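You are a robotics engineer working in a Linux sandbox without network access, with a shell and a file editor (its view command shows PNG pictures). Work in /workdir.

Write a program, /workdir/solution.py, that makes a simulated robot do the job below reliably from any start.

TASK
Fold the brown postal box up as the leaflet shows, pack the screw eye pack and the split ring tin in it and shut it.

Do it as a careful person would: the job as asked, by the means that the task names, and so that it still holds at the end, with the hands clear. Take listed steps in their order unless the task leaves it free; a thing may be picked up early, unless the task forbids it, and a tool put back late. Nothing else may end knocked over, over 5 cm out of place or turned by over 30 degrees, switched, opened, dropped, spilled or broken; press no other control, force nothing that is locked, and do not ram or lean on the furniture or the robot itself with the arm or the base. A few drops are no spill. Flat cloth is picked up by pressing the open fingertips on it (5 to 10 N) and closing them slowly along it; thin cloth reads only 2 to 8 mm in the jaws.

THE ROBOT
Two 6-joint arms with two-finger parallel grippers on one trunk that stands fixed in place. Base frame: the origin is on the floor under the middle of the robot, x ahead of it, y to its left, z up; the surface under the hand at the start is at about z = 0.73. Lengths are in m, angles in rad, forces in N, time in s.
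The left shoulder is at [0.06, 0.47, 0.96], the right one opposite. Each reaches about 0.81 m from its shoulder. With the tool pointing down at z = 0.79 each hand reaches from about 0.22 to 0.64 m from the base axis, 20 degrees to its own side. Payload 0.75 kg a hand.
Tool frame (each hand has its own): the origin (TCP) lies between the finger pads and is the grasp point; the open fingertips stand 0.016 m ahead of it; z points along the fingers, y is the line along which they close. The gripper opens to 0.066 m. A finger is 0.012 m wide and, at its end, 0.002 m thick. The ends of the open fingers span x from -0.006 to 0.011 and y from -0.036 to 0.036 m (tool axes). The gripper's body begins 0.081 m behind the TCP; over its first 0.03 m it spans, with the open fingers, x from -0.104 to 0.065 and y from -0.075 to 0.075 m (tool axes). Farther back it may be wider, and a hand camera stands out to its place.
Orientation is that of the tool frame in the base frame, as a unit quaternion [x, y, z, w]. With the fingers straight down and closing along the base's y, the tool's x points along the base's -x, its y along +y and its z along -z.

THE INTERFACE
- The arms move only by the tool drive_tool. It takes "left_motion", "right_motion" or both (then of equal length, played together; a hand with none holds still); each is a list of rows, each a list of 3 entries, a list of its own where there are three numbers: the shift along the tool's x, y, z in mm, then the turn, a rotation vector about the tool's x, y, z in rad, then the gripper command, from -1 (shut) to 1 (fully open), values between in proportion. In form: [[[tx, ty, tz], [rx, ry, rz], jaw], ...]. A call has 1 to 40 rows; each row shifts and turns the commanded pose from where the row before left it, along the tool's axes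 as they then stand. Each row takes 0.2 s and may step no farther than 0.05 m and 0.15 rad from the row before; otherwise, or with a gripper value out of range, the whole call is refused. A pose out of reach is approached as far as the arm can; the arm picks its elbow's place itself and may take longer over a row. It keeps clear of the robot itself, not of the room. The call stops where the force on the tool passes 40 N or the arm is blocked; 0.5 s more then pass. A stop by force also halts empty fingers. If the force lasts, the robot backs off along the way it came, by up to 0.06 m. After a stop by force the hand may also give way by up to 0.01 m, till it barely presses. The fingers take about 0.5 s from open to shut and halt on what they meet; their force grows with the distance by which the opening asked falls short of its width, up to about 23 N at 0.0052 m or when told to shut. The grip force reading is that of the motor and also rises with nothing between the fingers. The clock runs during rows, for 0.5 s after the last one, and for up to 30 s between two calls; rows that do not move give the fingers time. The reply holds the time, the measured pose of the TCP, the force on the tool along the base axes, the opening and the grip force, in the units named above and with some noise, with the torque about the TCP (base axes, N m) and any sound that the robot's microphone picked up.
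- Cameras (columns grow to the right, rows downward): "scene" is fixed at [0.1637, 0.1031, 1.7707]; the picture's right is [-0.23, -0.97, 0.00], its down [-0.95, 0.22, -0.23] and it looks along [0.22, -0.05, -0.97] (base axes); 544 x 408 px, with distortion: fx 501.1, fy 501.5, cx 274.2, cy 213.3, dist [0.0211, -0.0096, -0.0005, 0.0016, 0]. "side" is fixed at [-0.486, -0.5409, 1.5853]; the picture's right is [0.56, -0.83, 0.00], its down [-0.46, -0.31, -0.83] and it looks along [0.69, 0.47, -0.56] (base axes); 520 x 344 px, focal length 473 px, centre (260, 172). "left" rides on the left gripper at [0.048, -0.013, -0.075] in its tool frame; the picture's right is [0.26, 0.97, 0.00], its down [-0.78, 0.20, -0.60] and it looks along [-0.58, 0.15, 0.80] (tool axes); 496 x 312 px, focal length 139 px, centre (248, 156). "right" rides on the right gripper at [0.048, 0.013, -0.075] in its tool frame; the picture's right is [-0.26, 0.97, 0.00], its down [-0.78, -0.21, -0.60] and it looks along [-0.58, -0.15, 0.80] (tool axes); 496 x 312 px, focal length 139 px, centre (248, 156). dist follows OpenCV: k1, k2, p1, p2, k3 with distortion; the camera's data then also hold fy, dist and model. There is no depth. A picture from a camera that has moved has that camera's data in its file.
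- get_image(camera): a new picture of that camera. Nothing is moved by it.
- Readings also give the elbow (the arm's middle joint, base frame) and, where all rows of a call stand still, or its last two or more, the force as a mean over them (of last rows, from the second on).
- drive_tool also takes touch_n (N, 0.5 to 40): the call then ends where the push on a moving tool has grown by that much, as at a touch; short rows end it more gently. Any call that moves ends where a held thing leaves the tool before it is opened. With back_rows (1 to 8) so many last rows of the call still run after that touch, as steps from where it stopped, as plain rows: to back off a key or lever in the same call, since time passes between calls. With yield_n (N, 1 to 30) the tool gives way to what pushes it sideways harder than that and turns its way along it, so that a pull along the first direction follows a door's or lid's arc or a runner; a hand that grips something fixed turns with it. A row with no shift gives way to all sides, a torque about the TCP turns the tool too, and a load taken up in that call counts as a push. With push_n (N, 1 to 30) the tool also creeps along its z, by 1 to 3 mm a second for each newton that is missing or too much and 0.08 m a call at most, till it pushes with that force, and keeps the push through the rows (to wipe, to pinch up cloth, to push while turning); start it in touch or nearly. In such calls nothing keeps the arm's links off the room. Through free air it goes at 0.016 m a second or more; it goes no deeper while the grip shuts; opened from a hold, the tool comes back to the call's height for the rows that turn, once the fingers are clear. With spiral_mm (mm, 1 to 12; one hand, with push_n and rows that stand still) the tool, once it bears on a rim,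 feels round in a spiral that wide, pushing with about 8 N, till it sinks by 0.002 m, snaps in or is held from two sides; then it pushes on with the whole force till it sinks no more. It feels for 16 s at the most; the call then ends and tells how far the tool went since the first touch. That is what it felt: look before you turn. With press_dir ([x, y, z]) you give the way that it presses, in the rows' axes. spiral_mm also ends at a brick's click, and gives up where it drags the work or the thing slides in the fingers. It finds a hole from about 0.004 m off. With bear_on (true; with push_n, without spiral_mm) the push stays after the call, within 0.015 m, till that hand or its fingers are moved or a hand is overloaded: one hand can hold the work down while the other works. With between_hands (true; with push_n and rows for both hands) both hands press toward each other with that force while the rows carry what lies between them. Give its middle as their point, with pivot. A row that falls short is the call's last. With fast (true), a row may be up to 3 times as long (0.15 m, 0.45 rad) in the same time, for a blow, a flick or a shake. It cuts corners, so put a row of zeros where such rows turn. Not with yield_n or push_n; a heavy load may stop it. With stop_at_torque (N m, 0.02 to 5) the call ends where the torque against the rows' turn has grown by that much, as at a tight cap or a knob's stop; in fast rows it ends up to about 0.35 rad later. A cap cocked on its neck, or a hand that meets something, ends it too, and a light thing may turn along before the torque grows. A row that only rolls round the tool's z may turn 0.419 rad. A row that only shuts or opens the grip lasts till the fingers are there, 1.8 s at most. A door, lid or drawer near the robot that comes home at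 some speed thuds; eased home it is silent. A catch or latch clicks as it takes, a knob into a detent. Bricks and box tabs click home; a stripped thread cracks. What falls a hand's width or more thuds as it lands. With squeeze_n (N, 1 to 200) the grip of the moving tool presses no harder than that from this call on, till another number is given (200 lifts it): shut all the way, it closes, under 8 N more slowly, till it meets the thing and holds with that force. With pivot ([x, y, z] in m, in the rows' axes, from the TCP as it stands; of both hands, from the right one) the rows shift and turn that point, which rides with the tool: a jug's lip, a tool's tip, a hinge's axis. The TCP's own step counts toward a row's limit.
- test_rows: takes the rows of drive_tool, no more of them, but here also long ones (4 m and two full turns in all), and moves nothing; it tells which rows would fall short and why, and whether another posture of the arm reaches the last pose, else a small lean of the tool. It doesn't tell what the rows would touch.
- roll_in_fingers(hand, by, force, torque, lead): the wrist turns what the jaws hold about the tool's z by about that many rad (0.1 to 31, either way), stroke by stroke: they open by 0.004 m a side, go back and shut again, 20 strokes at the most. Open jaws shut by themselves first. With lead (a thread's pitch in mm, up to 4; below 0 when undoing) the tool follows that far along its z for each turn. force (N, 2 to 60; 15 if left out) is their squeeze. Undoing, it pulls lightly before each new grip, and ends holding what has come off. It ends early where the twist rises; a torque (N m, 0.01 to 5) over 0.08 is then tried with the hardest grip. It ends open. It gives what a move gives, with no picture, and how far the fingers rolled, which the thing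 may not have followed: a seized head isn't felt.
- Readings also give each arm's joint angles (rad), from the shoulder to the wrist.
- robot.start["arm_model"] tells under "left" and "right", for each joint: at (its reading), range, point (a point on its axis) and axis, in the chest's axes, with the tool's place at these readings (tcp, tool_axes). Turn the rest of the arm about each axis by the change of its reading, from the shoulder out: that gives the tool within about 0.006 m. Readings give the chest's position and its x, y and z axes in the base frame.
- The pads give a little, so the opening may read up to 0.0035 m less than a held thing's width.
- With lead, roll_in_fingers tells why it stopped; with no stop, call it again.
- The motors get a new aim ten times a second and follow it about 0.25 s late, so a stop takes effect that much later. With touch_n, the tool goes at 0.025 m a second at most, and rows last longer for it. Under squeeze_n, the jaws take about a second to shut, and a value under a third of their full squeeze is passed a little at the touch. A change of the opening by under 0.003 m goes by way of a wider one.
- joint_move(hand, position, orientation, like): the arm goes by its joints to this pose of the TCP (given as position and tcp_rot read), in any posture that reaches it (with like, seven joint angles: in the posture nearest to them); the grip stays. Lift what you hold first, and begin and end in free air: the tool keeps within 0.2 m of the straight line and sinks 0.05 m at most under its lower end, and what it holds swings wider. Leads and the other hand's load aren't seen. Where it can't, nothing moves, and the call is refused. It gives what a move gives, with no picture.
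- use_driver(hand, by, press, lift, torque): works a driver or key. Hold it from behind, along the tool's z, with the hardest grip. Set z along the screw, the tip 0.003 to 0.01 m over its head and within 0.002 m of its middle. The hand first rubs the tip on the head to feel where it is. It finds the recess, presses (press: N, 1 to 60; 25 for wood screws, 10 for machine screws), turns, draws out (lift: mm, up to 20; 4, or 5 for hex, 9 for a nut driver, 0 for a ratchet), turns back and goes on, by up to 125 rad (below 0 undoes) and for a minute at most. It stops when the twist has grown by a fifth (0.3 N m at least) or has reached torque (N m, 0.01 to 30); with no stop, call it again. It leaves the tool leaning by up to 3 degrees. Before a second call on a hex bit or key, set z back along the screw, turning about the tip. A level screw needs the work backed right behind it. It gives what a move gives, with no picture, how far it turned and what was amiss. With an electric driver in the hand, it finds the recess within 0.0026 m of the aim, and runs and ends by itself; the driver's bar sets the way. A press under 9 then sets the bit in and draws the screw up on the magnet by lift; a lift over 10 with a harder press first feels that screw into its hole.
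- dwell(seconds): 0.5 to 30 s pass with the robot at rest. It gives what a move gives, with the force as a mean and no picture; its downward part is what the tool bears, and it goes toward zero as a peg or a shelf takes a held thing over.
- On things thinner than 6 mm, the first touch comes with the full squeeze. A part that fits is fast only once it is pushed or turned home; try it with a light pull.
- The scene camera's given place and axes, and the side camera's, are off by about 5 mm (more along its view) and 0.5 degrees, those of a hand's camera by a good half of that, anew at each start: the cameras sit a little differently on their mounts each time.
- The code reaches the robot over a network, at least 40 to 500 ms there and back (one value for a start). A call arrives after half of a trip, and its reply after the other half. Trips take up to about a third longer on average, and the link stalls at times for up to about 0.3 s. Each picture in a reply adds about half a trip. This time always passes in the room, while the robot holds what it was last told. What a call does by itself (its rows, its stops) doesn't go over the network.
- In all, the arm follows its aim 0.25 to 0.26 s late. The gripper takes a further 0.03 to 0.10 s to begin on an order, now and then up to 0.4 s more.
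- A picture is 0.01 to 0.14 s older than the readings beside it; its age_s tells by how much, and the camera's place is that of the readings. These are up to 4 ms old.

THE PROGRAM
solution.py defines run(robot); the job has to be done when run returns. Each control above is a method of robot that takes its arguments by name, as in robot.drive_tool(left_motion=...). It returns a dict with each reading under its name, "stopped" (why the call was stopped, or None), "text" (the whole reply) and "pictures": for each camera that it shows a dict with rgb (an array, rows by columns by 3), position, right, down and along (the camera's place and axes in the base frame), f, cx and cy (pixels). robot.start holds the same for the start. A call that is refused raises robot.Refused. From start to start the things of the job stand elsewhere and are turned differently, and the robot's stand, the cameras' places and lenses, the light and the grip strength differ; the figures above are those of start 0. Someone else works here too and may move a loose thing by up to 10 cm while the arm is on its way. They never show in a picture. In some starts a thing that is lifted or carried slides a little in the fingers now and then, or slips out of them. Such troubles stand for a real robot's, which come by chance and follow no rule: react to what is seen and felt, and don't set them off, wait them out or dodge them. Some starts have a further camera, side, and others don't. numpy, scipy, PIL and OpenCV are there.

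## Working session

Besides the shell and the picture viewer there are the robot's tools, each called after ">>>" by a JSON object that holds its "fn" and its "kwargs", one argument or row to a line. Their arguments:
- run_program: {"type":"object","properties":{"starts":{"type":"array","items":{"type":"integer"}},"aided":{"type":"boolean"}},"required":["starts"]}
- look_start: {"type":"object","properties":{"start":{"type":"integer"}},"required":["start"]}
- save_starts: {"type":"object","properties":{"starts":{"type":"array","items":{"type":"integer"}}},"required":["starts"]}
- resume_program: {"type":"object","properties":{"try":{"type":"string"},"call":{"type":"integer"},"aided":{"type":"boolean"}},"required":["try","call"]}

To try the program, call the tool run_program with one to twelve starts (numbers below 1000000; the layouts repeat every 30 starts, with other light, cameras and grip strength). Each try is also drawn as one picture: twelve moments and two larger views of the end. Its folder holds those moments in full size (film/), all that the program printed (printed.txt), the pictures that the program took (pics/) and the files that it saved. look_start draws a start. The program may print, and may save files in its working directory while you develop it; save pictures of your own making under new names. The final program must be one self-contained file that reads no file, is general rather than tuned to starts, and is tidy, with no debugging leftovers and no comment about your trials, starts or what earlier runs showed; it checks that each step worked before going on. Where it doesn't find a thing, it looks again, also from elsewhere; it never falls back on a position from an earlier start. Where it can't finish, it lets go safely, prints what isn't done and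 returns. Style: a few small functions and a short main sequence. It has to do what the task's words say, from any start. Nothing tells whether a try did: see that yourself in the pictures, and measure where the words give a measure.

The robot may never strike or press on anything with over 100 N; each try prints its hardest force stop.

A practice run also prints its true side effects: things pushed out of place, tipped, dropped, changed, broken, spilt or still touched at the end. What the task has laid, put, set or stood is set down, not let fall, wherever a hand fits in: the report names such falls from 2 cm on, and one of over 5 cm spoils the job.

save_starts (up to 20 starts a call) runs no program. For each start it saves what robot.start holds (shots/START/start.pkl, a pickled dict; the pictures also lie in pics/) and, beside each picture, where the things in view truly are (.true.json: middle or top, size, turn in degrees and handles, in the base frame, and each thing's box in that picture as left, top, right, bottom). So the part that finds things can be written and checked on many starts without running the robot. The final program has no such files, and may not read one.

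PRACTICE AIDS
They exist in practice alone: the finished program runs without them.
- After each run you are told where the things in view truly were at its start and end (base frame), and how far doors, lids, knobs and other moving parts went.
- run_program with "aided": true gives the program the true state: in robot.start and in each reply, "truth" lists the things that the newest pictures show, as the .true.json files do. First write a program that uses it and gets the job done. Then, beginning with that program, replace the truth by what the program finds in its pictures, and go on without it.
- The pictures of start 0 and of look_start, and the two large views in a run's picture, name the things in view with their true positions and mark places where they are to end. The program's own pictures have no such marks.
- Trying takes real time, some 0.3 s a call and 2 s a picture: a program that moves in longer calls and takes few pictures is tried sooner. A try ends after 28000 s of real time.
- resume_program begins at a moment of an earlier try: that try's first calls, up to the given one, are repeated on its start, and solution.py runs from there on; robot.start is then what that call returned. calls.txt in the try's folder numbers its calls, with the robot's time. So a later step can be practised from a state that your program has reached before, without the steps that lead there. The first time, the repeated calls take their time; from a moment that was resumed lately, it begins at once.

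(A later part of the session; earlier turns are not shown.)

View /workdir/tmp/ov0.png

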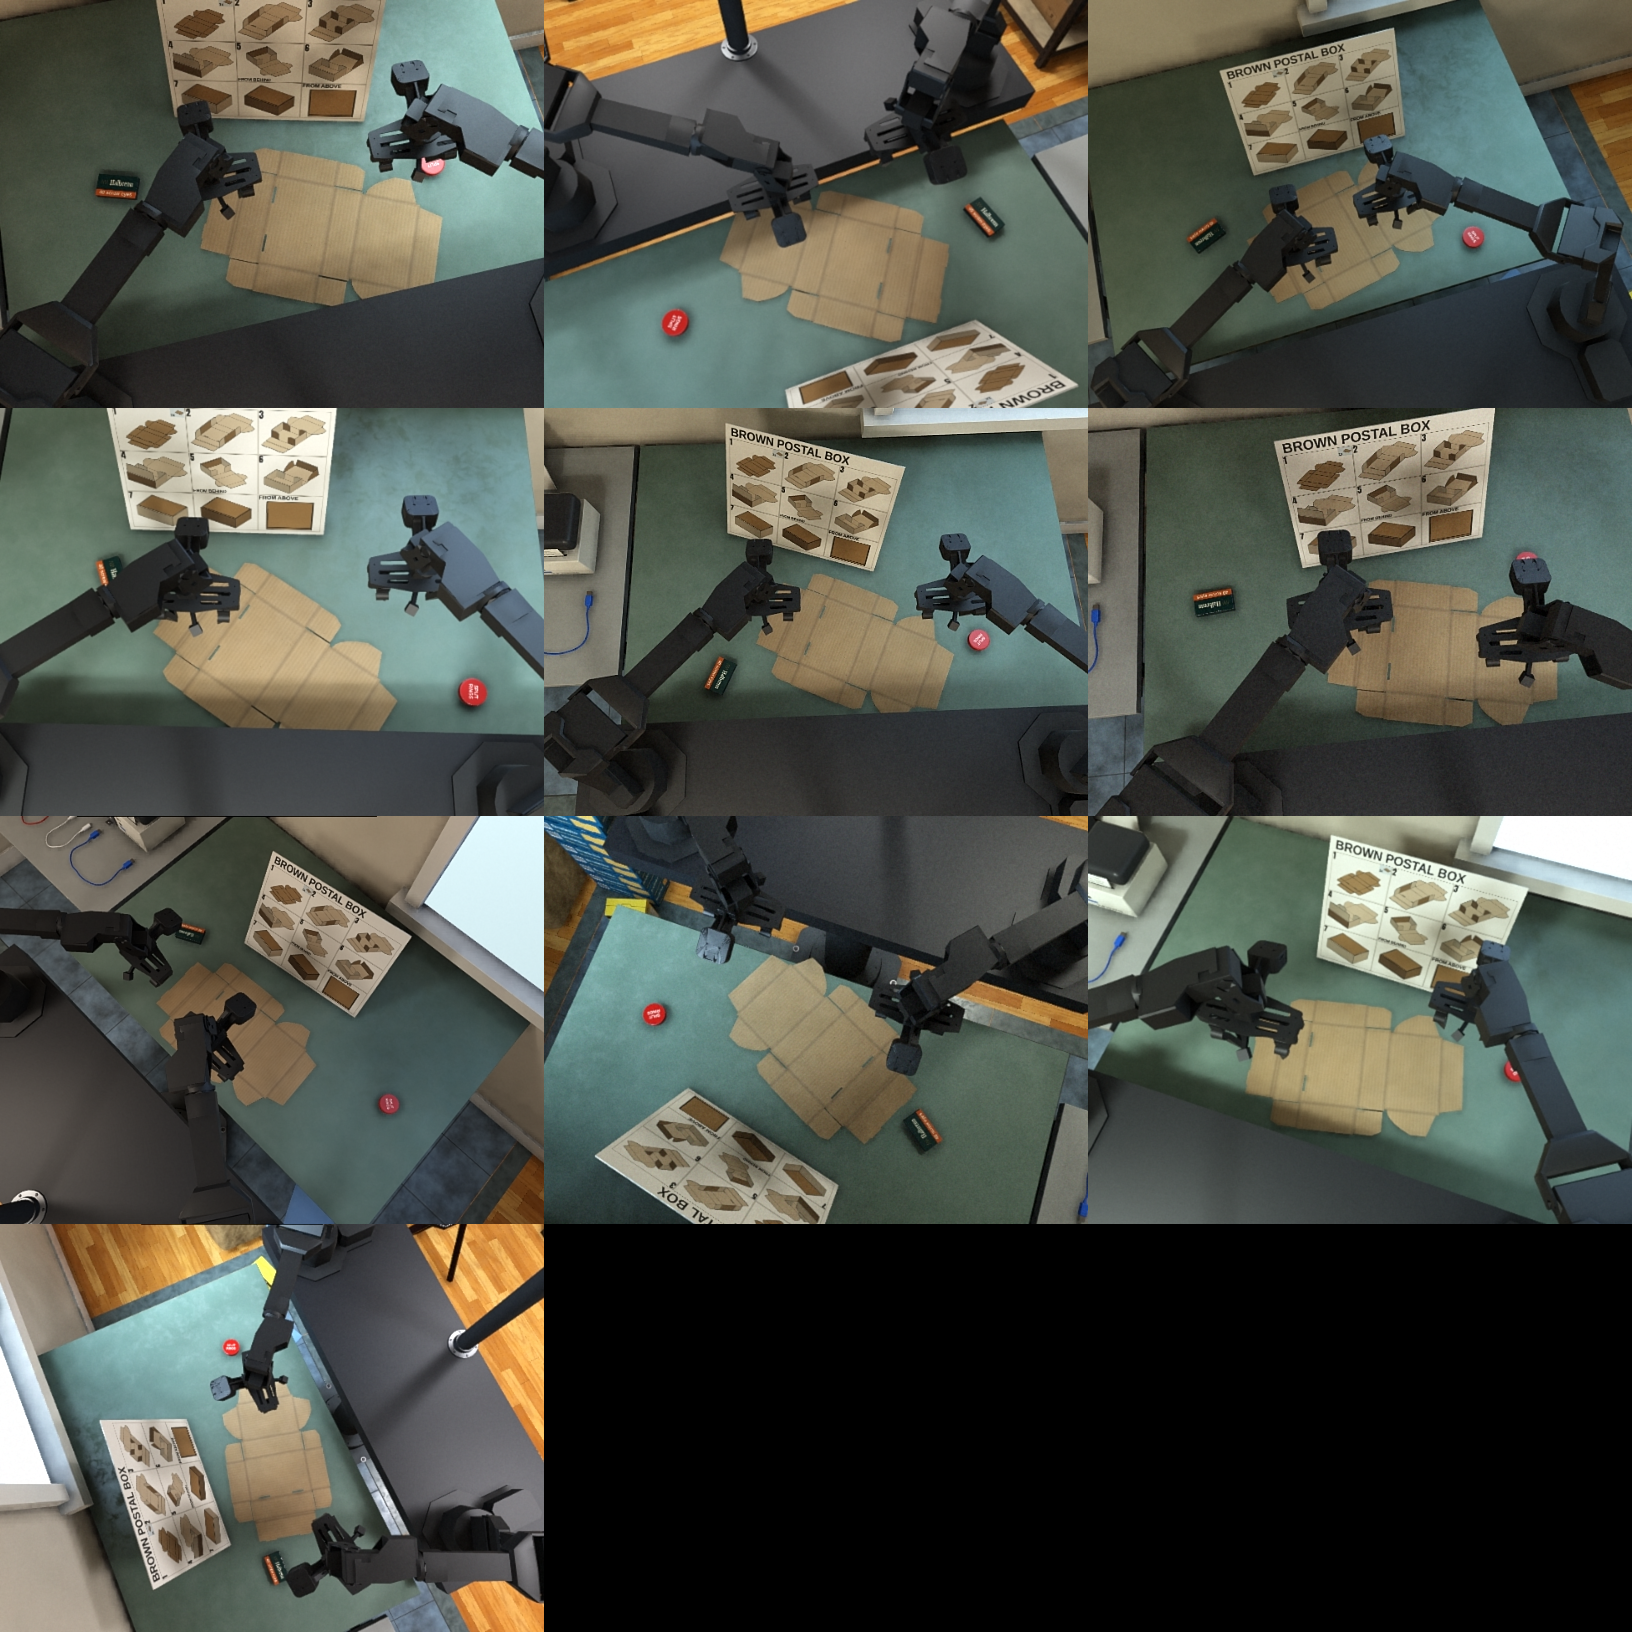

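View /workdir/tmp/ov1.png

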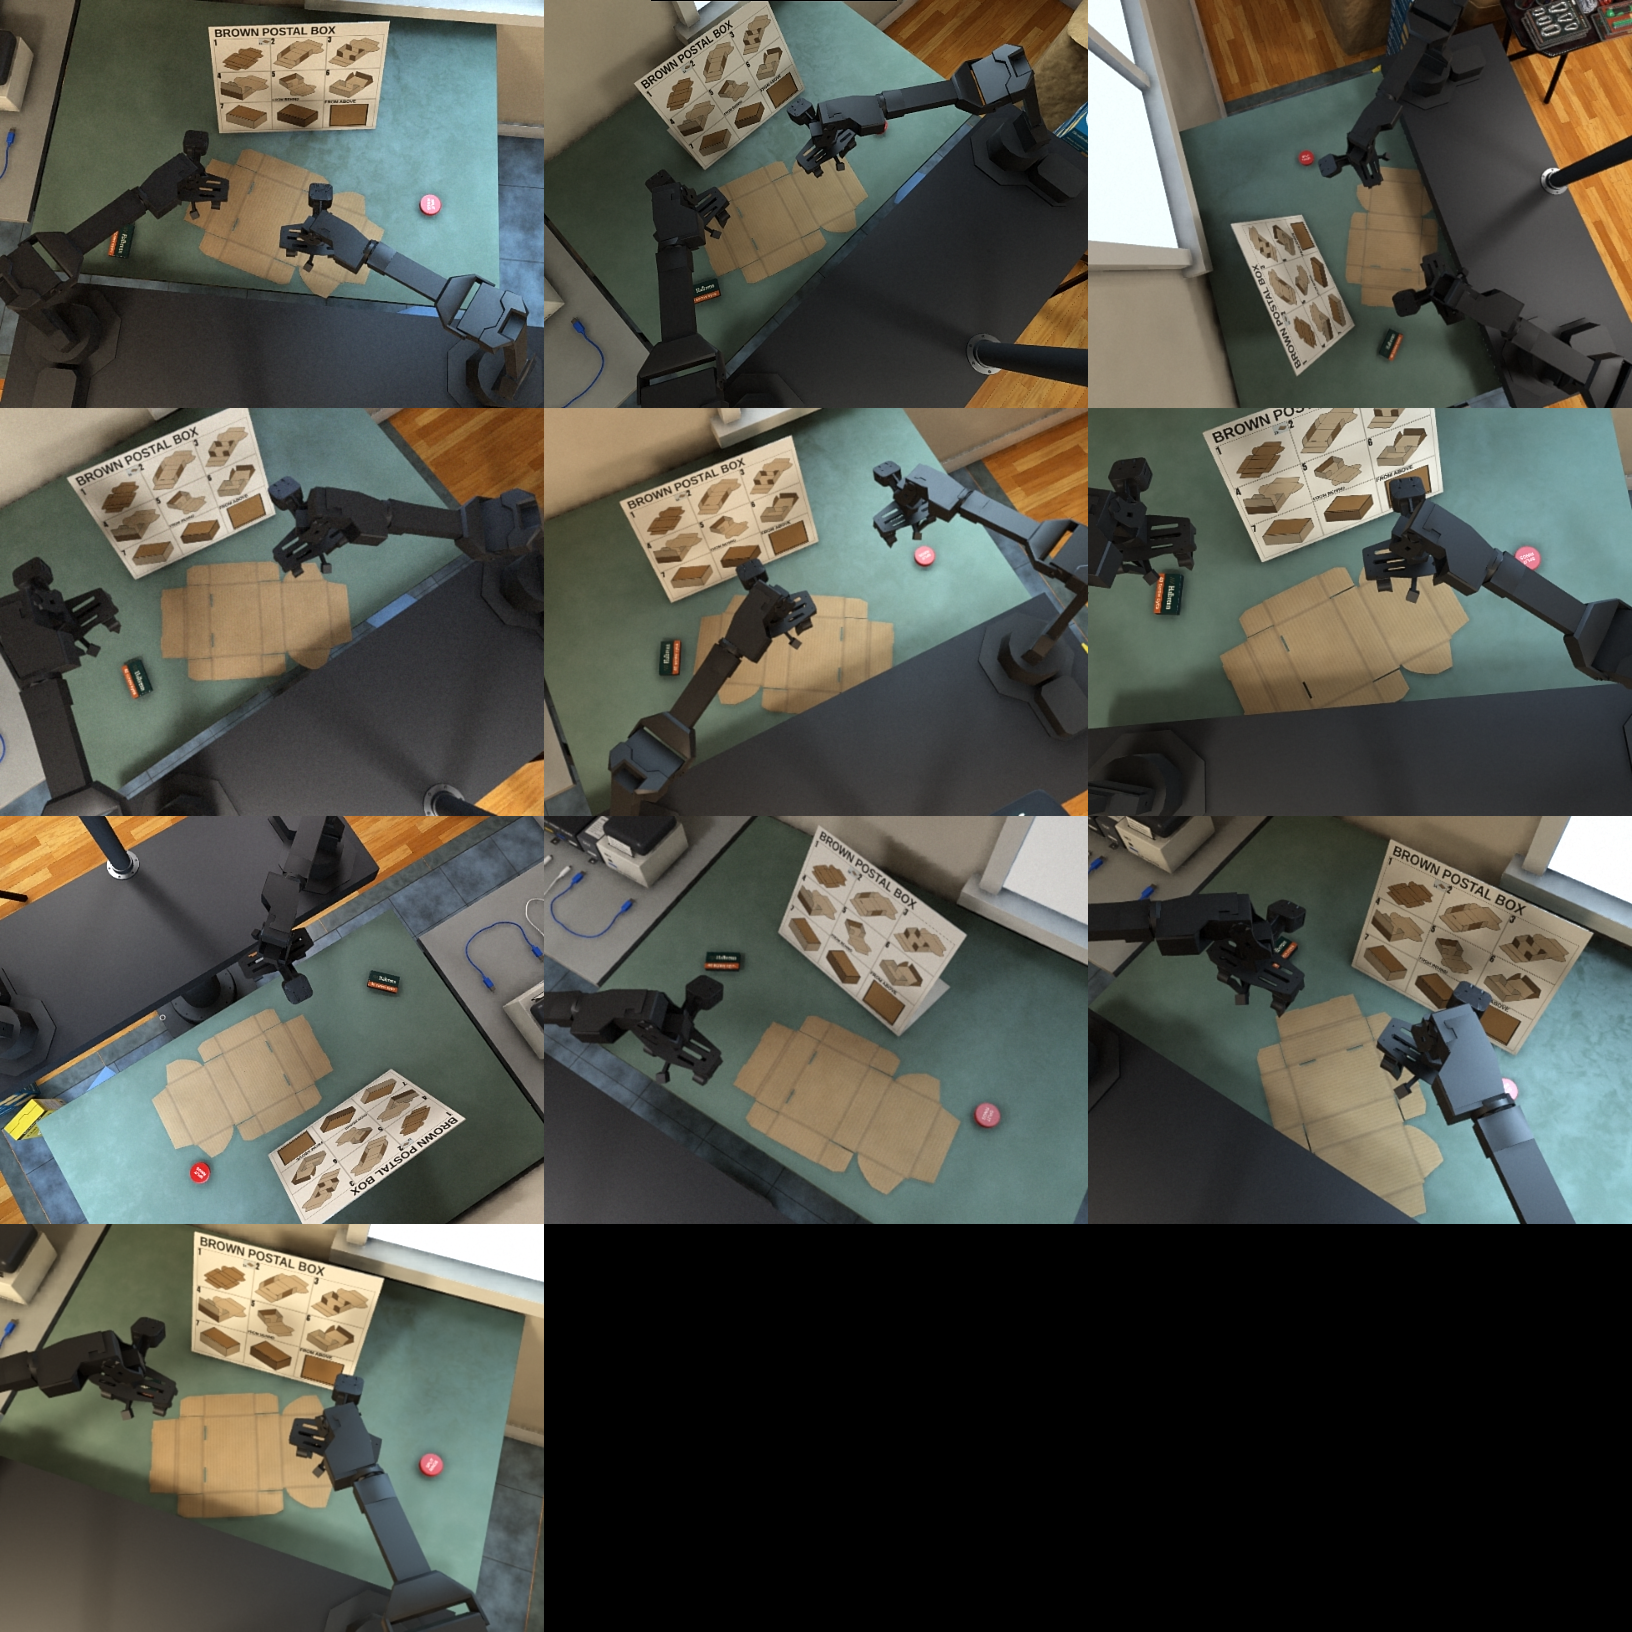

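View /workdir/tmp/ov2.png

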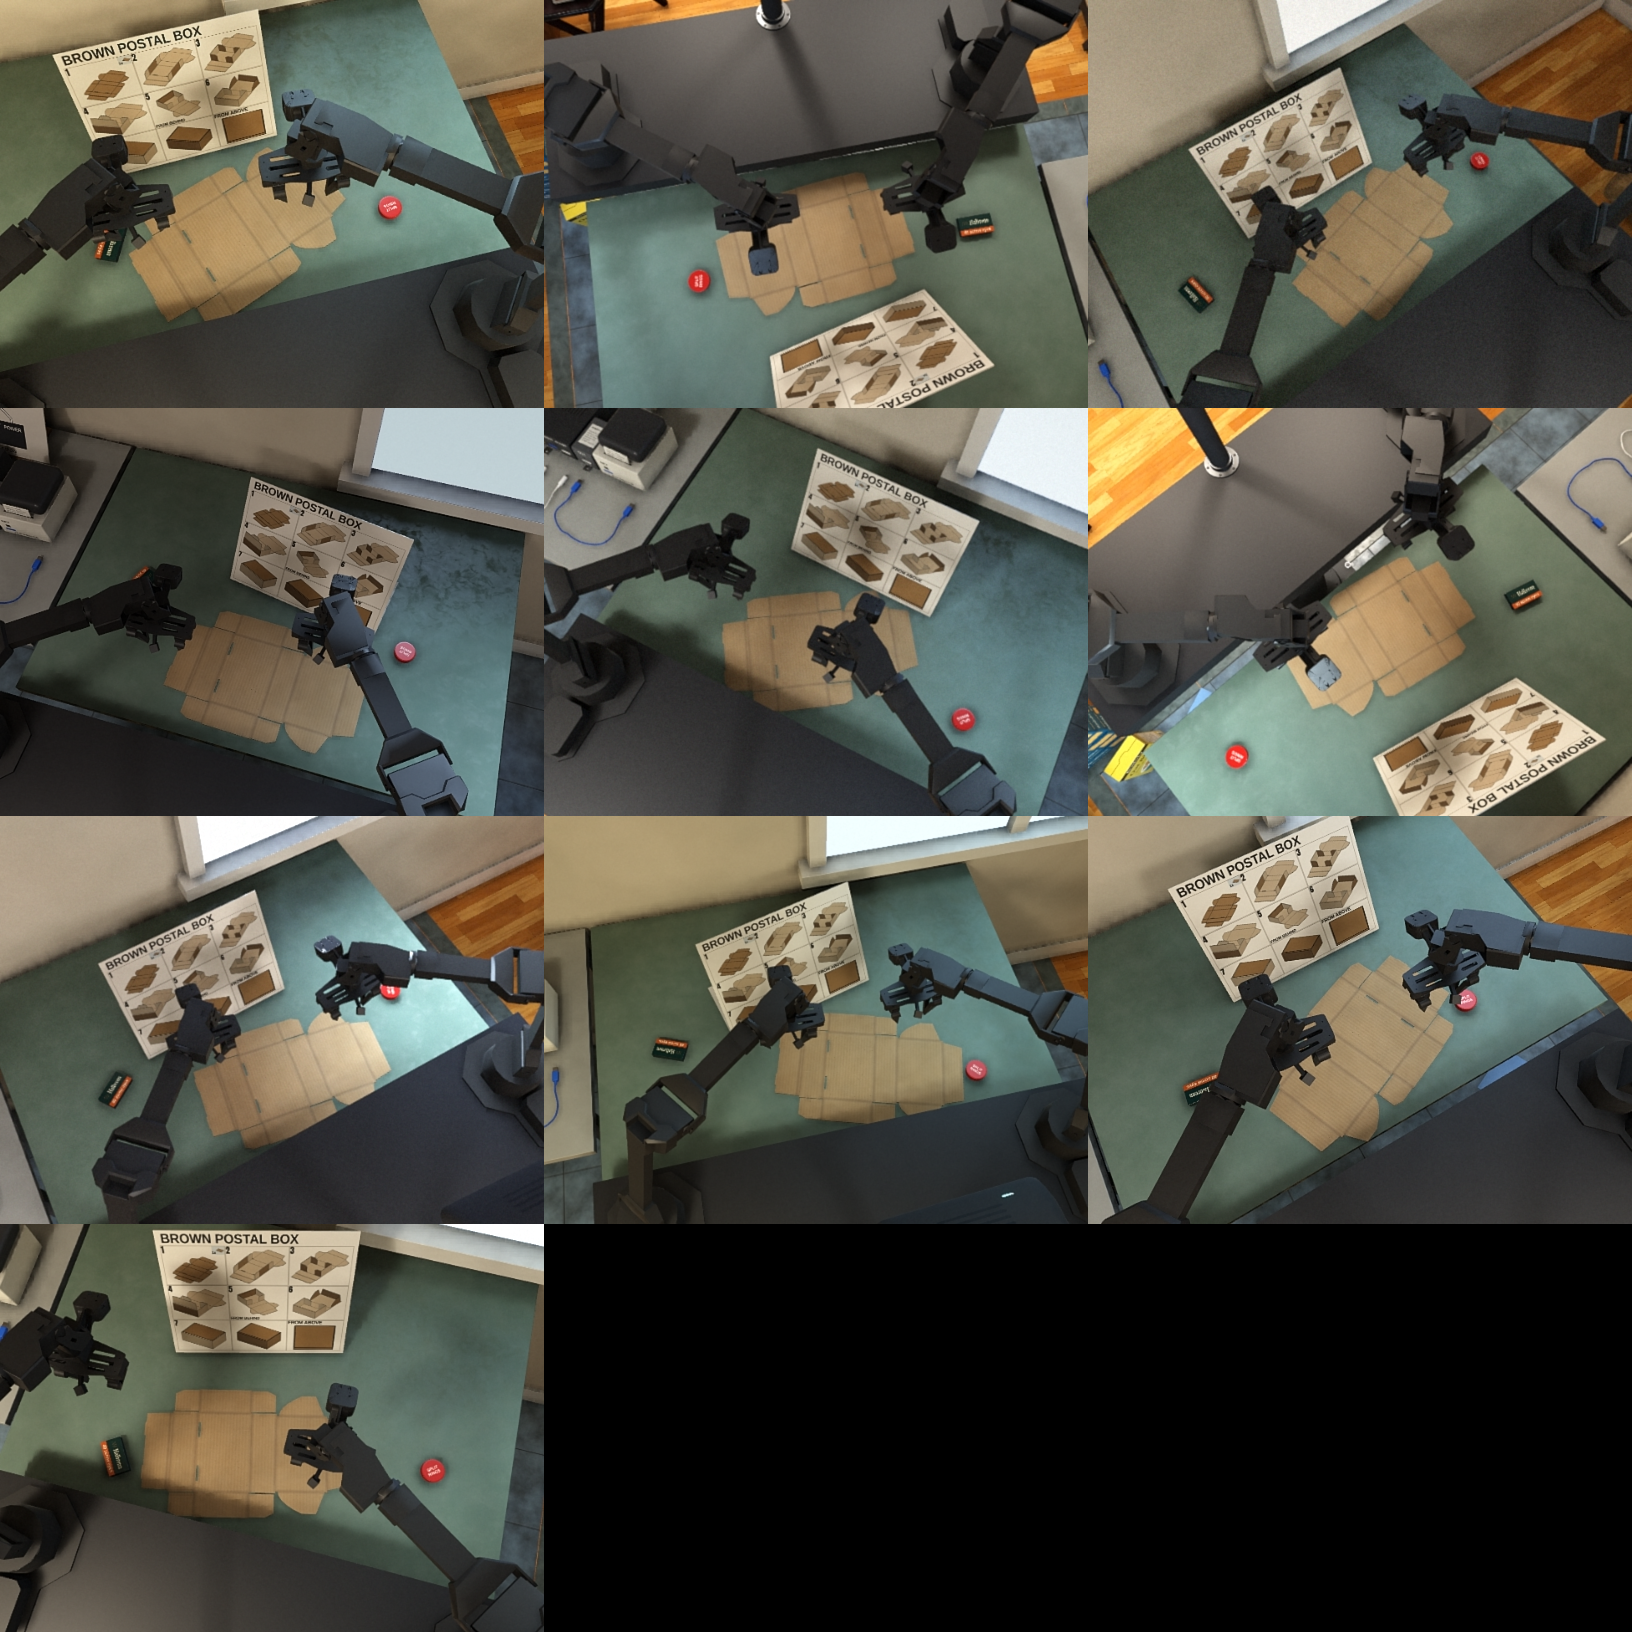

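```bash
cd /workdir && cat > tmp/lf.py <<'E'
import pickle, json, numpy as np, cv2
from PIL import Image
im=Image.open('shots/15/pics/000_scene.png').convert('RGB').crop((100,0,380,170)).resize((1400,850),Image.LANCZOS); im.save('tmp/lf1.png')
im=Image.open('shots/29/pics/000_scene.png').convert('RGB').crop((140,0,380,140)).resize((1440,840),Image.LANCZOS); im.save('tmp/lf2.png')
for s in [0,8,14]:
    T={}
    for c in ['scene','side','left','right']:
        for t in json.load(open(f'shots/{s}/pics/000_{c}.true.json'))['things']: T[t['name']]=t
    b=T['brown postal box']; a=np.radians(b['yaw']); R=np.array([[np.cos(a),-np.sin(a),0],[np.sin(a),np.cos(a),0],[0,0,1]])
    print(s,b)
    for n,t in T.items():
        if 'pivot' in t:
            f=lambda p:np.round(R.T@(np.array(p)-b['centre'])*1000,0)
            print(n[17:].ljust(18),'c',f(t['centre']),'piv',f(t['pivot']),'ax',np.round(R.T@t['axis'],2),[f(h) for h in t.get('handles',[])])
        else: print(t)
E
python3 tmp/lf.py
```

```text
0 {'name': 'brown postal box', 'centre': [0.361, 0.002, 0.731], 'size': [0.193, 0.133, 0.003], 'yaw': 156.0, 'tilt': 0, 'foot_top_z': [0.73, 0.733], 'box': [296, 0, 413, 100]}
{'name': 'brown postal box', 'centre': [0.361, 0.002, 0.731], 'size': [0.193, 0.133, 0.003], 'yaw': 156.0, 'tilt': 0, 'foot_top_z': [0.73, 0.733], 'box': [296, 0, 413, 100]}
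{'name': 'screw eye pack', 'centre': [0.524, 0.358, 0.738], 'size': [0.085, 0.048, 0.017], 'yaw': -108.0, 'tilt': 0, 'foot_top_z': [0.73, 0.747]}
{'name': 'brown postal box inside', 'top': [0.36, 0.0, 0.733], 'size': [0.166, 0.096], 'yaw': 156.0}
{'name': 'split ring tin', 'centre': [0.426, -0.312, 0.738], 'size': [0.054, 0.054, 0.017], 'yaw': 93.0, 'tilt': 0, 'foot_top_z': [0.73, 0.747], 'box': [195, 109, 218, 132]}
wall top           c [  -0. -129.    0.] piv [  -0. -125.    0.] ax [-1.  0.  0.] []
inner wall         c [  -1. -161.    0.] piv [  -1. -132.    0.] ax [-1.  0.  0.] [array([  -1., -182.,    0.])]
front wall         c [  0. -96.   0.] piv [ -0. -66.   0.] ax [-1.  0.  0.] []
left lid wing      c [-114.  191.    0.] piv [-91. 188.   0.] ax [0. 1. 0.] [array([-134.,  206.,    0.])]
left back ear      c [-126.   93.    0.] piv [-126.   64.    0.] ax [ 1. -0.  0.] [array([-114.,  116.,    0.])]
right front ear    c [126. -93.   0.] piv [127. -63.   0.] ax [-1.  0.  0.] [array([ 122., -116.,    0.])]
lid                c [  1. 188.   0.] piv [  1. 126.   0.] ax [ 1. -0.  0.] []
back wall          c [ 1. 97.  0.] piv [ 1. 67.  0.] ax [ 1. -0.  0.] []
lid flap           c [  1. 274.   0.] piv [  1. 249.   0.] ax [ 1. -0.  0.] [array([  1., 292.,   0.])]
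left front ear     c [-126.  -92.    0.] piv [-127.  -62.    0.] ax [-1.  0.  0.] [array([-114., -114.,    0.])]
right side         c [126.   0.   0.] piv [96.  0.  0.] ax [-0. -1.  0.] []
left side          c [-126.    1.    0.] piv [-97.   1.   0.] ax [0. 1. 0.] []
8 {'name': 'brown postal box', 'centre': [0.371, -0.005, 0.731], 'size': [0.193, 0.133, 0.003], 'yaw': -168.0, 'tilt': 0, 'foot_top_z': [0.73, 0.733], 'box': [348, 0, 449, 70]}
{'name': 'brown postal box', 'centre': [0.371, -0.005, 0.731], 'size': [0.193, 0.133, 0.003], 'yaw': -168.0, 'tilt': 0, 'foot_top_z': [0.73, 0.733], 'box': [348, 0, 449, 70]}
{'name': 'screw eye pack', 'centre': [0.432, 0.257, 0.738], 'size': [0.085, 0.048, 0.017], 'yaw': -32.0, 'tilt': 0, 'foot_top_z': [0.73, 0.747]}
{'name': 'brown postal box inside', 'top': [0.371, -0.006, 0.733], 'size': [0.166, 0.096], 'yaw': -168.0}
{'name': 'split ring tin', 'centre': [0.485, -0.409, 0.738], 'size': [0.054, 0.054, 0.017], 'yaw': -39.0, 'tilt': 0, 'foot_top_z': [0.73, 0.747], 'box': [177, 111, 202, 134]}
lid flap           c [  1. 274.   0.] piv [  1. 248.   0.] ax [1. 0. 0.] [array([  1., 291.,   0.])]
lid                c [  1. 187.   0.] piv [  0. 126.   0.] ax [1. 0. 0.] []
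left lid wing      c [-113.  191.    0.] piv [-91. 187.   0.] ax [-0.  1.  0.] [array([-134.,  205.,    0.])]
right lid wing     c [114. 190.   0.] piv [ 93. 187.   0.] ax [ 0. -1.  0.] [array([135., 204.,   0.])]
back wall          c [-0. 96.  0.] piv [ 1. 66.  0.] ax [1. 0. 0.] []
left back ear      c [-126.   92.    0.] piv [-127.   63.    0.] ax [1. 0. 0.] [array([-114.,  115.,    0.])]
right back ear     c [126.  92.   0.] piv [127.  63.   0.] ax [1. 0. 0.] [array([123., 115.,   0.])]
right front ear    c [126. -93.   0.] piv [127. -64.   0.] ax [-1. -0.  0.] [array([ 122., -116.,    0.])]
{'name': 'postal box leaflet', 'centre': [0.716, -0.083, 0.863], 'size': [0.42, 0.193, 0.265], 'yaw': -91.0, 'tilt': 0, 'foot_top_z': [0.73, 0.995], 'box': [252, 115, 435, 290]}
front wall         c [  0. -96.   0.] piv [  0. -66.   0.] ax [-1. -0.  0.] []
wall top           c [   0. -130.    0.] piv [  -0. -126.    0.] ax [-1. -0.  0.] []
right side         c [127.  -0.   0.] piv [97. -0.  0.] ax [ 0. -1.  0.] []
14 {'name': 'brown postal box', 'centre': [0.314, -0.06, 0.731], 'size': [0.193, 0.133, 0.003], 'yaw': -30.0, 'tilt': 0, 'foot_top_z': [0.73, 0.733], 'box': [322, 0, 431, 73]}
{'name': 'brown postal box', 'centre': [0.314, -0.06, 0.731], 'size': [0.193, 0.133, 0.003], 'yaw': -30.0, 'tilt': 0, 'foot_top_z': [0.73, 0.733], 'box': [322, 0, 431, 73]}
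{'name': 'screw eye pack', 'centre': [0.464, 0.271, 0.738], 'size': [0.085, 0.048, 0.017], 'yaw': -25.0, 'tilt': 0, 'foot_top_z': [0.73, 0.747]}
{'name': 'brown postal box inside', 'top': [0.315, -0.059, 0.733], 'size': [0.166, 0.096], 'yaw': -30.0}
{'name': 'split ring tin', 'centre': [0.422, -0.434, 0.738], 'size': [0.054, 0.054, 0.017], 'yaw': 95.0, 'tilt': 0, 'foot_top_z': [0.73, 0.747], 'box': [184, 95, 210, 120]}
right front ear    c [126. -94.   0.] piv [127. -64.   0.] ax [-1.    0.01  0.  ] [array([ 121., -116.,    0.])]
right side         c [126.  -1.   0.] piv [97. -0.  0.] ax [-0.01 -1.    0.  ] []
inner wall         c [  -1. -161.    0.] piv [  -1. -132.    0.] ax [-1.    0.01  0.  ] [array([  -1., -183.,    0.])]
wall top           c [  -1. -129.    0.] piv [  -1. -125.    0.] ax [-1.    0.01  0.  ] []
front wall         c [ -0. -96.   0.] piv [ -0. -66.   0.] ax [-1.    0.01  0.  ] []
left back ear      c [-125.   94.    0.] piv [-126.   65.    0.] ax [ 1.   -0.01  0.  ] [array([-113.,  116.,    0.])]
left side          c [-126.    1.    0.] piv [-96.   1.   0.] ax [0.01 1.   0.  ] []
back wall          c [ 1. 96.  0.] piv [ 1. 66.  0.] ax [ 1.   -0.01  0.  ] []
left lid wing      c [-112.  192.    0.] piv [-90. 188.   0.] ax [0.01 1.   0.  ] [array([-133.,  206.,    0.])]
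lid                c [  2. 187.   0.] piv [  1. 126.   0.] ax [ 1.   -0.01  0.  ] []
left front ear     c [-126.  -91.    0.] piv [-127.  -62.    0.] ax [-1.    0.01  0.  ] [array([-115., -114.,    0.])]
right back ear     c [127.  92.   0.] piv [128.  62.   0.] ax [ 1.   -0.01  0.  ] [array([123., 115.,   0.])]
```

View /workdir/tmp/lf1.png

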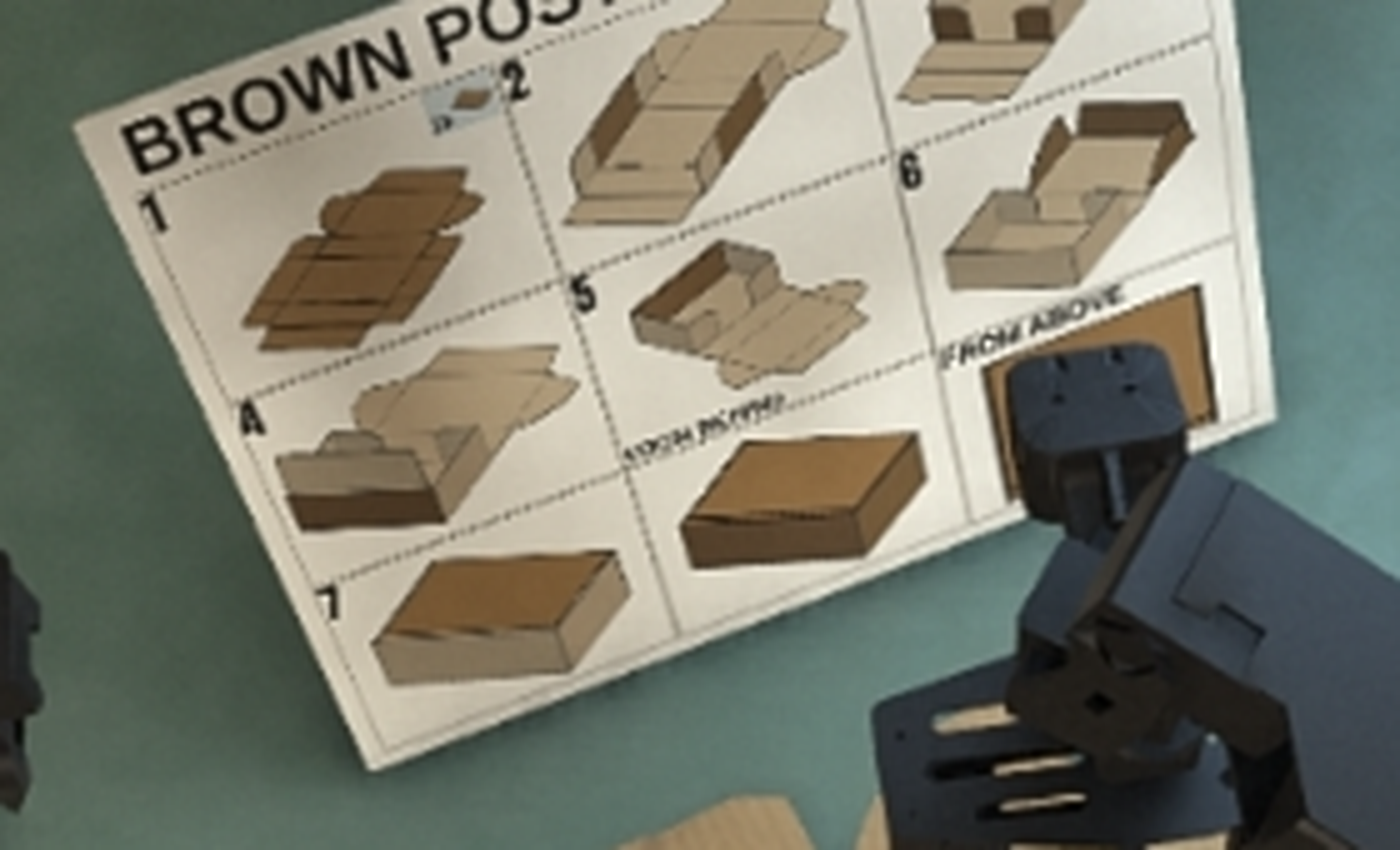

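```bash
cd /workdir && cat > solution.py <<'E'
import numpy as np, time, os, sys
from scipy.spatial.transform import Rotation as Rot
def show(r,tag):
    print('==',tag, r['stopped'], list(r['pictures']) if 'pictures' in r else None)
    print(r['text'])
def pose(r,h): return np.array(r[h+'_position']), Rot.from_quat(r[h+'_tcp_rot']).as_matrix()
def rows(p0,R0,p1,R1,jaw,step=30,ast=0.12):
    rv=Rot.from_matrix(R0.T@R1).as_rotvec()
    n=int(max(1,np.ceil(np.linalg.norm(p1-p0)*1000/step),np.ceil(np.linalg.norm(rv)/ast)))
    out=[];R=R0
    for i in range(n):
        out.append([list(R.T@(p1-p0)*1000/n),list(rv/n),jaw]); R=R@Rot.from_rotvec(rv/n).as_matrix()
    return out
def frame(z,y):
    z=np.array(z,float);z/=np.linalg.norm(z);y=np.array(y,float);y-=z*(y@z);y/=np.linalg.norm(y)
    return np.c_[np.cross(y,z),y,z]
def run(robot):
    print(os.getcwd(), os.listdir('.'), sys.version, [a for a in dir(robot) if not a.startswith('_')])
    r=robot.start
    print(r.keys())
    t=time.time()
    r=robot.drive_tool(left_motion=[[[0,0,0],[0,0,0],1]]*2); show(r,'still'); print(time.time()-t, r.keys())
    for i in range(4):
        t=time.time()
        r=robot.drive_tool(left_motion=[[[0,0,0],[0,0,0],1]]); print(r['left_position'],r['time'],time.time()-t)
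    for i in range(4):
        r=robot.drive_tool(left_motion=[[[0,5,0],[0,0,0],1]]); print(r['left_position'],r['time'],r['left_force'])
    for i in range(4):
        r=robot.drive_tool(left_motion=[[[0,-5,0],[0,0,0],1]]); print(r['left_position'],r['time'],r['left_force'])
    p,R=pose(r,'right')
    r=robot.drive_tool(right_motion=rows(p,R,np.array([0.40,-0.3,0.98]),R,1)); show(r,'r')
    p,R=pose(r,'left')
    r=robot.drive_tool(left_motion=rows(p,R,np.array([0.58,0.03,0.93]),frame([0.3,0,-1],[0,1,0]),1)); show(r,'l')
    t=time.time()
    r=robot.get_image(camera='left'); show(r,'img'); print(time.time()-t, r.keys())
    r=robot.get_image(camera='scene')
    p,R=pose(r,'left') if 'left_position' in r else (np.array([0.58,0.03,0.93]),frame([0.3,0,-1],[0,1,0]))
    r=robot.drive_tool(left_motion=rows(p,R,np.array([0.35,0.05,0.9]),frame([0,0,-1],[0,1,0]),-1)); 
    r=robot.get_image(camera='left')
    r=robot.get_image(camera='right')
    r=robot.get_image(camera='side')
    print(robot.test_rows(left_motion=[[[0,0,500],[0,0,0],1]]))
E
```

```text
(no output)
```

>>> {"fn": "run_program", "kwargs": {
  "starts": [0],
  "aided": true
}}

```text
start 0: the program ran to its end; ended at 20 s after 22 calls; force stops 0; side effects: none; picture: runs/003_start0/film.png
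truly, at the start (base frame, m): brown postal box middle [0.361, 0.002, 0.731], turned 156.0 degrees; screw eye pack middle [0.524, 0.358, 0.738], turned -108.0 degrees; brown postal box inside top [0.36, 0.0, 0.733], turned 156.0 degrees; split ring tin middle [0.426, -0.312, 0.738], turned 93.0 degrees; brown postal box wall top middle [0.414, 0.12, 0.731], turned to -0.0 degrees (shut 90.0, open 0.0); brown postal box inner wall middle [0.427, 0.149, 0.731], turned to -0.0 degrees (shut 90.0, open 0.0); brown postal box front wall middle [0.4, 0.09, 0.731], turned to -0.0 degrees (shut 90.0, open 0.0); brown postal box left lid wing middle [0.387, -0.219, 0.731], turned to 0.0 degrees (shut 90.0, open 0.0); brown postal box left back ear middle [0.438, -0.134, 0.731], turned to 0.0 degrees (shut 90.0, open 0.0); brown postal box right front ear middle [0.284, 0.138, 0.731], turned to -0.0 degrees (shut 90.0, open 0.0); brown postal box lid middle [0.284, -0.169, 0.731], turned to -0.0 degrees (shut 90.0, open 0.0); brown postal box back wall middle [0.321, -0.086, 0.731], turned to -0.0 degrees (shut 90.0, open 0.0); brown postal box lid flap middle [0.249, -0.248, 0.731], turned to -0.0 degrees (shut 90.0, open 0.0); brown postal box left front ear middle [0.514, 0.035, 0.731], turned to -0.0 degrees (shut 90.0, open 0.0); brown postal box right side middle [0.246, 0.053, 0.731], turned to -0.0 degrees (shut 90.0, open 0.0); brown postal box left side middle [0.476, -0.05, 0.731], turned to -0.0 degrees (shut 90.0, open 0.0)
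truly, at the end (base frame, m): brown postal box middle [0.361, 0.002, 0.731], turned 156.0 degrees; screw eye pack middle [0.524, 0.358, 0.738], turned -108.0 degrees; brown postal box inside top [0.36, 0.0, 0.733], turned 156.0 degrees; split ring tin middle [0.426, -0.312, 0.738], turned 93.0 degrees; brown postal box right side middle [0.246, 0.053, 0.731], turned to -0.0 degrees (shut 90.0, open 0.0); brown postal box right front ear middle [0.284, 0.138, 0.731], turned to -0.0 degrees (shut 90.0, open 0.0); brown postal box front wall middle [0.4, 0.09, 0.731], turned to -0.0 degrees (shut 90.0, open 0.0); brown postal box right back ear middle [0.208, -0.031, 0.731], turned to 0.0 degrees (shut 90.0, open 0.0); brown postal box wall top middle [0.414, 0.12, 0.731], turned to -0.0 degrees (shut 90.0, open 0.0); brown postal box left lid wing middle [0.387, -0.219, 0.731], turned to 0.0 degrees (shut 90.0, open 0.0); brown postal box inner wall middle [0.427, 0.149, 0.731], turned to -0.0 degrees (shut 90.0, open 0.0); brown postal box back wall middle [0.321, -0.086, 0.731], turned to -0.0 degrees (shut 90.0, open 0.0); brown postal box lid flap middle [0.249, -0.248, 0.731], turned to -0.0 degrees (shut 90.0, open 0.0); brown postal box left back ear middle [0.438, -0.134, 0.731], turned to 0.0 degrees (shut 90.0, open 0.0); brown postal box lid middle [0.284, -0.169, 0.731], turned to -0.0 degrees (shut 90.0, open 0.0); brown postal box right lid wing middle [0.179, -0.126, 0.731], turned to 0.0 degrees (shut 90.0, open 0.0)
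truly, parts that move: brown postal box wall top turns from 90 (shut) to 0 (open) degrees: -0 at the start, -0 to -0 on the way, -0 at the end; brown postal box inner wall turns from 90 (shut) to 0 (open) degrees: -0 at the start, -0 to -0 on the way, -0 at the end; brown postal box front wall turns from 90 (shut) to 0 (open) degrees: -0 at the start, -0 to -0 on the way, -0 at the end; brown postal box left lid wing turns from 90 (shut) to 0 (open) degrees: 0 at the start, 0 to 0 on the way, 0 at the end; brown postal box left back ear turns from 90 (shut) to 0 (open) degrees: 0 at the start, 0 to 0 on the way, 0 at the end; brown postal box right front ear turns from 90 (shut) to 0 (open) degrees: -0 at the start, -0 to -0 on the way, -0 at the end; brown postal box lid turns from 90 (shut) to 0 (open) degrees: -0 at the start, -0 to -0 on the way, -0 at the end; brown postal box back wall turns from 90 (shut) to 0 (open) degrees: -0 at the start, -0 to -0 on the way, -0 at the end
, 'moves': 'turns', 'axis': [0.41, 0.91, 0.0], 'pivot': [0.273, 0.041, 0.731], 'now': -0.0, 'shut_open': [90.0, 0.0]}, {'name': 'brown postal box right front ear', 'centre': [0.284, 0.138, 0.731], 'handles': [[0.297, 0.157, 0.731]], 'moves': 'turns', 'axis': [0.91, -0.41, 0.0], 'pivot': [0.271, 0.111, 0.731], 'now': -0.0, 'shut_open': [90.0, 0.0]}, {'name': 'brown postal box front wall', 'centre': [0.4, 0.09, 0.731], 'moves': 'turns', 'axis': [0.91, -0.41, 0.0], 'pivot': [0.388, 0.062, 0.731], 'now': -0.0, 'shut_open': [90.0, 0.0]}, {'name': 'brown postal box right back ear', 'centre': [0.208, -0.031, 0.731], 'handles': [[0.202, -0.054, 0.731]], 'moves': 'turns', 'axis': [-0.91, 0.41, 0.0], 'pivot': [0.219, -0.004, 0.731], 'now': 0.0, 'shut_open': [90.0, 0.0]}, {'name': 'brown postal box wall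 top', 'centre': [0.414, 0.12, 0.731], 'moves': 'turns', 'axis': [0.91, -0.41, 0.0], 'pivot': [0.412, 0.116, 0.731], 'now': -0.0, 'shut_open': [90.0, 0.0]}, {'name': 'brown postal box left lid wing', 'centre': [0.387, -0.219, 0.731], 'handles': [[0.4, -0.241, 0.731]], 'moves': 'turns', 'axis': [-0.41, -0.91, 0.0], 'pivot': [0.368, -0.207, 0.731], 'now': 0.0, 'shut_open': [90.0, 0.0]}, {'name': 'brown postal box inner wall', 'centre': [0.427, 0.149, 0.731], 'handles': [[0.436, 0.168, 0.731]], 'moves': 'turns', 'axis': [0.91, -0.41, 0.0], 'pivot': [0.415, 0.122, 0.731], 'now': -0.0, 'shut_open': [90.0, 0.0]}, {'name': 'brown postal box back wall', 'centre': [0.321, -0.086, 0.731], 'moves': 'turns', 'axis': [-0.91, 0.41, 0.0], 'pivot': [0.333, -0.059, 0.731], 'now': -0.0, 'shut_open': [90.0, 0.0]}, {'name': 'brown postal box lid flap', 'centre': [0.249, -0.248, 0.731], 'handles': [[0.241, -0.264, 0.731]], 'moves': 'turns', 'axis': [-0.91, 0.41, 0.0], 'pivot': [0.259, -0.225, 0.731], 'now': -0.0, 'shut_open': [90.0, 0.0]}, {'name': 'brown postal box left back ear', 'centre': [0.438, -0.134, 0.731], 'handles': [[0.418, -0.15, 0.731]], 'moves': 'turns', 'axis': [-0.91, 0.41, 0.0], 'pivot': [0.45, -0.108, 0.731], 'now': 0.0, 'shut_open': [90.0, 0.0]}, {'name': 'brown postal box lid', 'centre': [0.284, -0.169, 0.731], 'moves': 'turns', 'axis': [-0.91, 0.41, 0.0], 'pivot': [0.309, -0.113, 0.731], 'now': -0.0, 'shut_open': [90.0, 0.0]}, {'name': 'brown postal box right lid wing', 'centre': [0.179, -0.126, 0.731], 'handles': [[0.154, -0.13, 0.731]], 'moves': 'turns', 'axis': [0.41, 0.91, 0.0], 'pivot': [0.2, -0.132, 0.731], 'now': 0.0, 'shut_open': [90.0, 0.0]}], 'pictures': {}}
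```

```bash
cd /workdir && ls -R runs | head -60; cut -c1-400 runs/003_start0/printed.txt | head -150; cat runs/003_start0/calls.txt | cut -c1-200
```

```text
runs:
003_start0

runs/003_start0:
calls.txt
film
film.png
pics
printed.txt
solution.py

runs/003_start0/film:
00_0s.png
01_0s.png
02_6s.png
03_6s.png
04_6s.png
05_11s.png
06_11s.png
07_16s.png
08_16s.png
09_16s.png
10_20s.png
11_20s.png

runs/003_start0/pics:
000_left.json
000_left.png
000_right.json
000_right.png
000_scene.json
000_scene.png
000_side.json
000_side.png
018_left.json
018_left.png
019_scene.json
019_scene.png
021_left.json
021_left.png
022_right.json
022_right.png
023_side.json
023_side.png
/workdir/runs/003_start0 ['.link', 'solution.py', 'printed.txt', 'pics'] 3.13.15 (main, Aug  5 2026, 12:25:43) [GCC 15.3.0] ['Refused', 'start']
dict_keys(['stopped', 'text', 'time', 'left_position', 'left_tcp_rot', 'left_force', 'left_wrist_torque', 'left_grip_width', 'left_grasp_force', 'left_joint angles', 'left_elbow', 'right_position', 'right_tcp_rot', 'right_force', 'right_wrist_torque', 'right_grip_width', 'right_grasp_force', 'right_joint angles', 'right_elbow', 'chest position', 'chest axes', 'truth', 'pictures', 'arm_model'])
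== still None []
time: 1.1
left_position: [0.3912, 0.1446, 0.9731]
left_tcp_rot: [0.002, 1.0, 0.008, -0.009]
left_force: [1.0, -0.9, 0.2]
left_mean force: [-1.18, 1.28, -0.64]
left_wrist_torque: [0.12, 0.01, -0.01]
left_grip_width: 0.066
left_grasp_force: 0.1
left_joint angles: [0.777, 0.4, 0.0, 1.306, 0.002, 1.459, 0.771]
left_elbow: [0.183, 0.35, 1.213]
right_position: [0.3778, -0.177, 0.981]
right_tcp_rot: [-0.002, 1.0, -0.008, -0.007]
right_force: [2.6, -0.2, 0.6]
right_mean force: [1.18, 0.55, 0.36]
right_wrist_torque: [0.04, 0.1, 0.08]
right_grip_width: 0.066
right_grasp_force: 0.0
right_joint angles: [0.745, 0.283, 0.0, 1.457, -0.002, 1.422, 0.742]
right_elbow: [0.1641, -0.3739, 1.2311]
left joints allow a turn about the tool's z of: [3.84, -2.269]
chest position: [-0.0001, -0.0002, 0.9601]
chest axes: [[1.0, 0.0, 0.0], [0.0, 1.0, 0.0], [0.0, 0.0, 1.0]]
1.1784510612487793 dict_keys(['stopped', 'text', 'time', 'left_position', 'left_tcp_rot', 'left_force', 'left_mean force', 'left_wrist_torque', 'left_grip_width', 'left_grasp_force', 'left_joint angles', 'left_elbow', 'right_position', 'right_tcp_rot', 'right_force', 'right_mean force', 'right_wrist_torque', 'right_grip_width', 'right_grasp_force', 'right_joint angles', 'right_elbow', "left joints
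[0.3911, 0.1446, 0.9731] 1.9 1.013942003250122
[0.3911, 0.1446, 0.973] 2.9 1.0476322174072266
[0.3911, 0.1446, 0.973] 3.8 1.1065824031829834
[0.3911, 0.1446, 0.973] 4.7 0.9876284599304199
[0.3913, 0.1458, 0.9702] 5.6 [9.1, -9.9, 2.6]
[0.391, 0.151, 0.9679] 6.5 [9.5, -10.5, 1.3]
[0.3916, 0.1564, 0.9686] 7.4 [10.8, -9.9, 1.1]
[0.3918, 0.1617, 0.9687] 8.3 [10.3, -11.5, 2.2]
[0.3915, 0.1621, 0.9688] 9.2 [-1.3, 2.0, -3.8]
[0.3915, 0.1577, 0.9737] 10.1 [-8.7, 9.5, -3.0]
[0.3914, 0.153, 0.974] 11.1 [-9.1, 9.0, -2.3]
[0.3916, 0.1489, 0.9737] 12.0 [-9.0, 10.1, -4.5]
== r None []
time: 13.7
left_position: [0.3918, 0.1482, 0.9737]
left_tcp_rot: [0.002, 1.0, 0.008, -0.009]
left_force: [-9.7, 9.6, -3.1]
left_wrist_torque: [-0.02, -0.07, -0.09]
left_grip_width: 0.066
left_grasp_force: 0.0
left_joint angles: [0.77, 0.393, 0.0, 1.316, 0.002, 1.457, 0.764]
left_elbow: [0.1821, 0.3519, 1.2139]
right_position: [0.4018, -0.2975, 0.975]
right_tcp_rot: [0.0, 1.0, -0.007, -0.011]
right_force: [9.6, 5.8, 0.7]
right_wrist_torque: [-0.08, 0.1, -0.1]
right_grip_width: 0.066
right_grasp_force: 0.1
right_joint angles: [0.469, 0.129, 0.0, 1.695, -0.003, 1.344, 0.468]
right_elbow: [0.1469, -0.426, 1.25]
right joints allow a turn about the tool's z of: [2.443, -3.491]
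chest position: [-0.0001, -0.0002, 0.9601]
chest axes: [[1.0, 0.0, 0.0], [0.0, 1.0, 0.0], [0.0, 0.0, 1.0]]
== l None []
time: 15.7
left_position: [0.5102, 0.0676, 0.9467]
left_tcp_rot: [0.0, 0.996, -0.003, 0.092]
left_force: [3.0, -3.3, 1.7]
left_wrist_torque: [-0.01, 0.14, 0.12]
left_grip_width: 0.066
left_grasp_force: 0.1
left_joint angles: [0.77, 1.014, 0.0, 0.302, -0.124, 1.688, 0.745]
left_elbow: [0.2649, 0.2709, 1.0679]
left hand out of reach, approached as far as the arm can: row 6 (row 6: the arm is stretched; short by 0.026 m and 0.035 rad)
right_position: [0.4015, -0.2977, 0.9749]
right_tcp_rot: [-0.001, 1.0, -0.007, -0.011]
right_force: [7.8, 5.1, -0.5]
right_wrist_torque: [-0.1, 0.05, -0.07]
right_grip_width: 0.066
right_grasp_force: 0.1
right_joint angles: [0.469, 0.129, 0.0, 1.696, -0.003, 1.344, 0.468]
right_elbow: [0.1469, -0.426, 1.25]
left joints allow a turn about the tool's z of: [3.665, -2.269]
chest position: [-0.0001, -0.0002, 0.9601]
chest axes: [[1.0, 0.0, 0.0], [0.0, 1.0, 0.0], [0.0, 0.0, 1.0]]
== img None ['left']
taken
1.1066372394561768 dict_keys(['stopped', 'text', 'taken', 'truth', 'pictures'])
{'stopped': None, 'text': 'left hand would fall short: row 1 (row 1: joint 2 at its end (1 is at the shoulder); short by 0.089 m and 0.0 rad; no clear posture reaches the last pose from here)', 'left hand would fall short': 'row 1 (row 1: joint 2 at its end (1 is at the shoulder); short by 0.089 m and 0.0 rad; no clear posture reaches the last pose from here)', 'truth': [{'name': 'brown postal box
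1 1.1 s drive_tool
2 1.9 s drive_tool
3 2.9 s drive_tool
4 3.8 s drive_tool
5 4.7 s drive_tool
6 5.6 s drive_tool
7 6.5 s drive_tool
8 7.4 s drive_tool
9 8.3 s drive_tool
10 9.2 s drive_tool
11 10.1 s drive_tool
12 11.1 s drive_tool
13 12.0 s drive_tool
14 13.7 s drive_tool
15 15.7 s drive_tool
16 15.9 s get_image
17 16.1 s get_image
18 18.6 s drive_tool
19 18.8 s get_image
20 19.1 s get_image
21 19.4 s get_image
22 19.7 s test_rows
```

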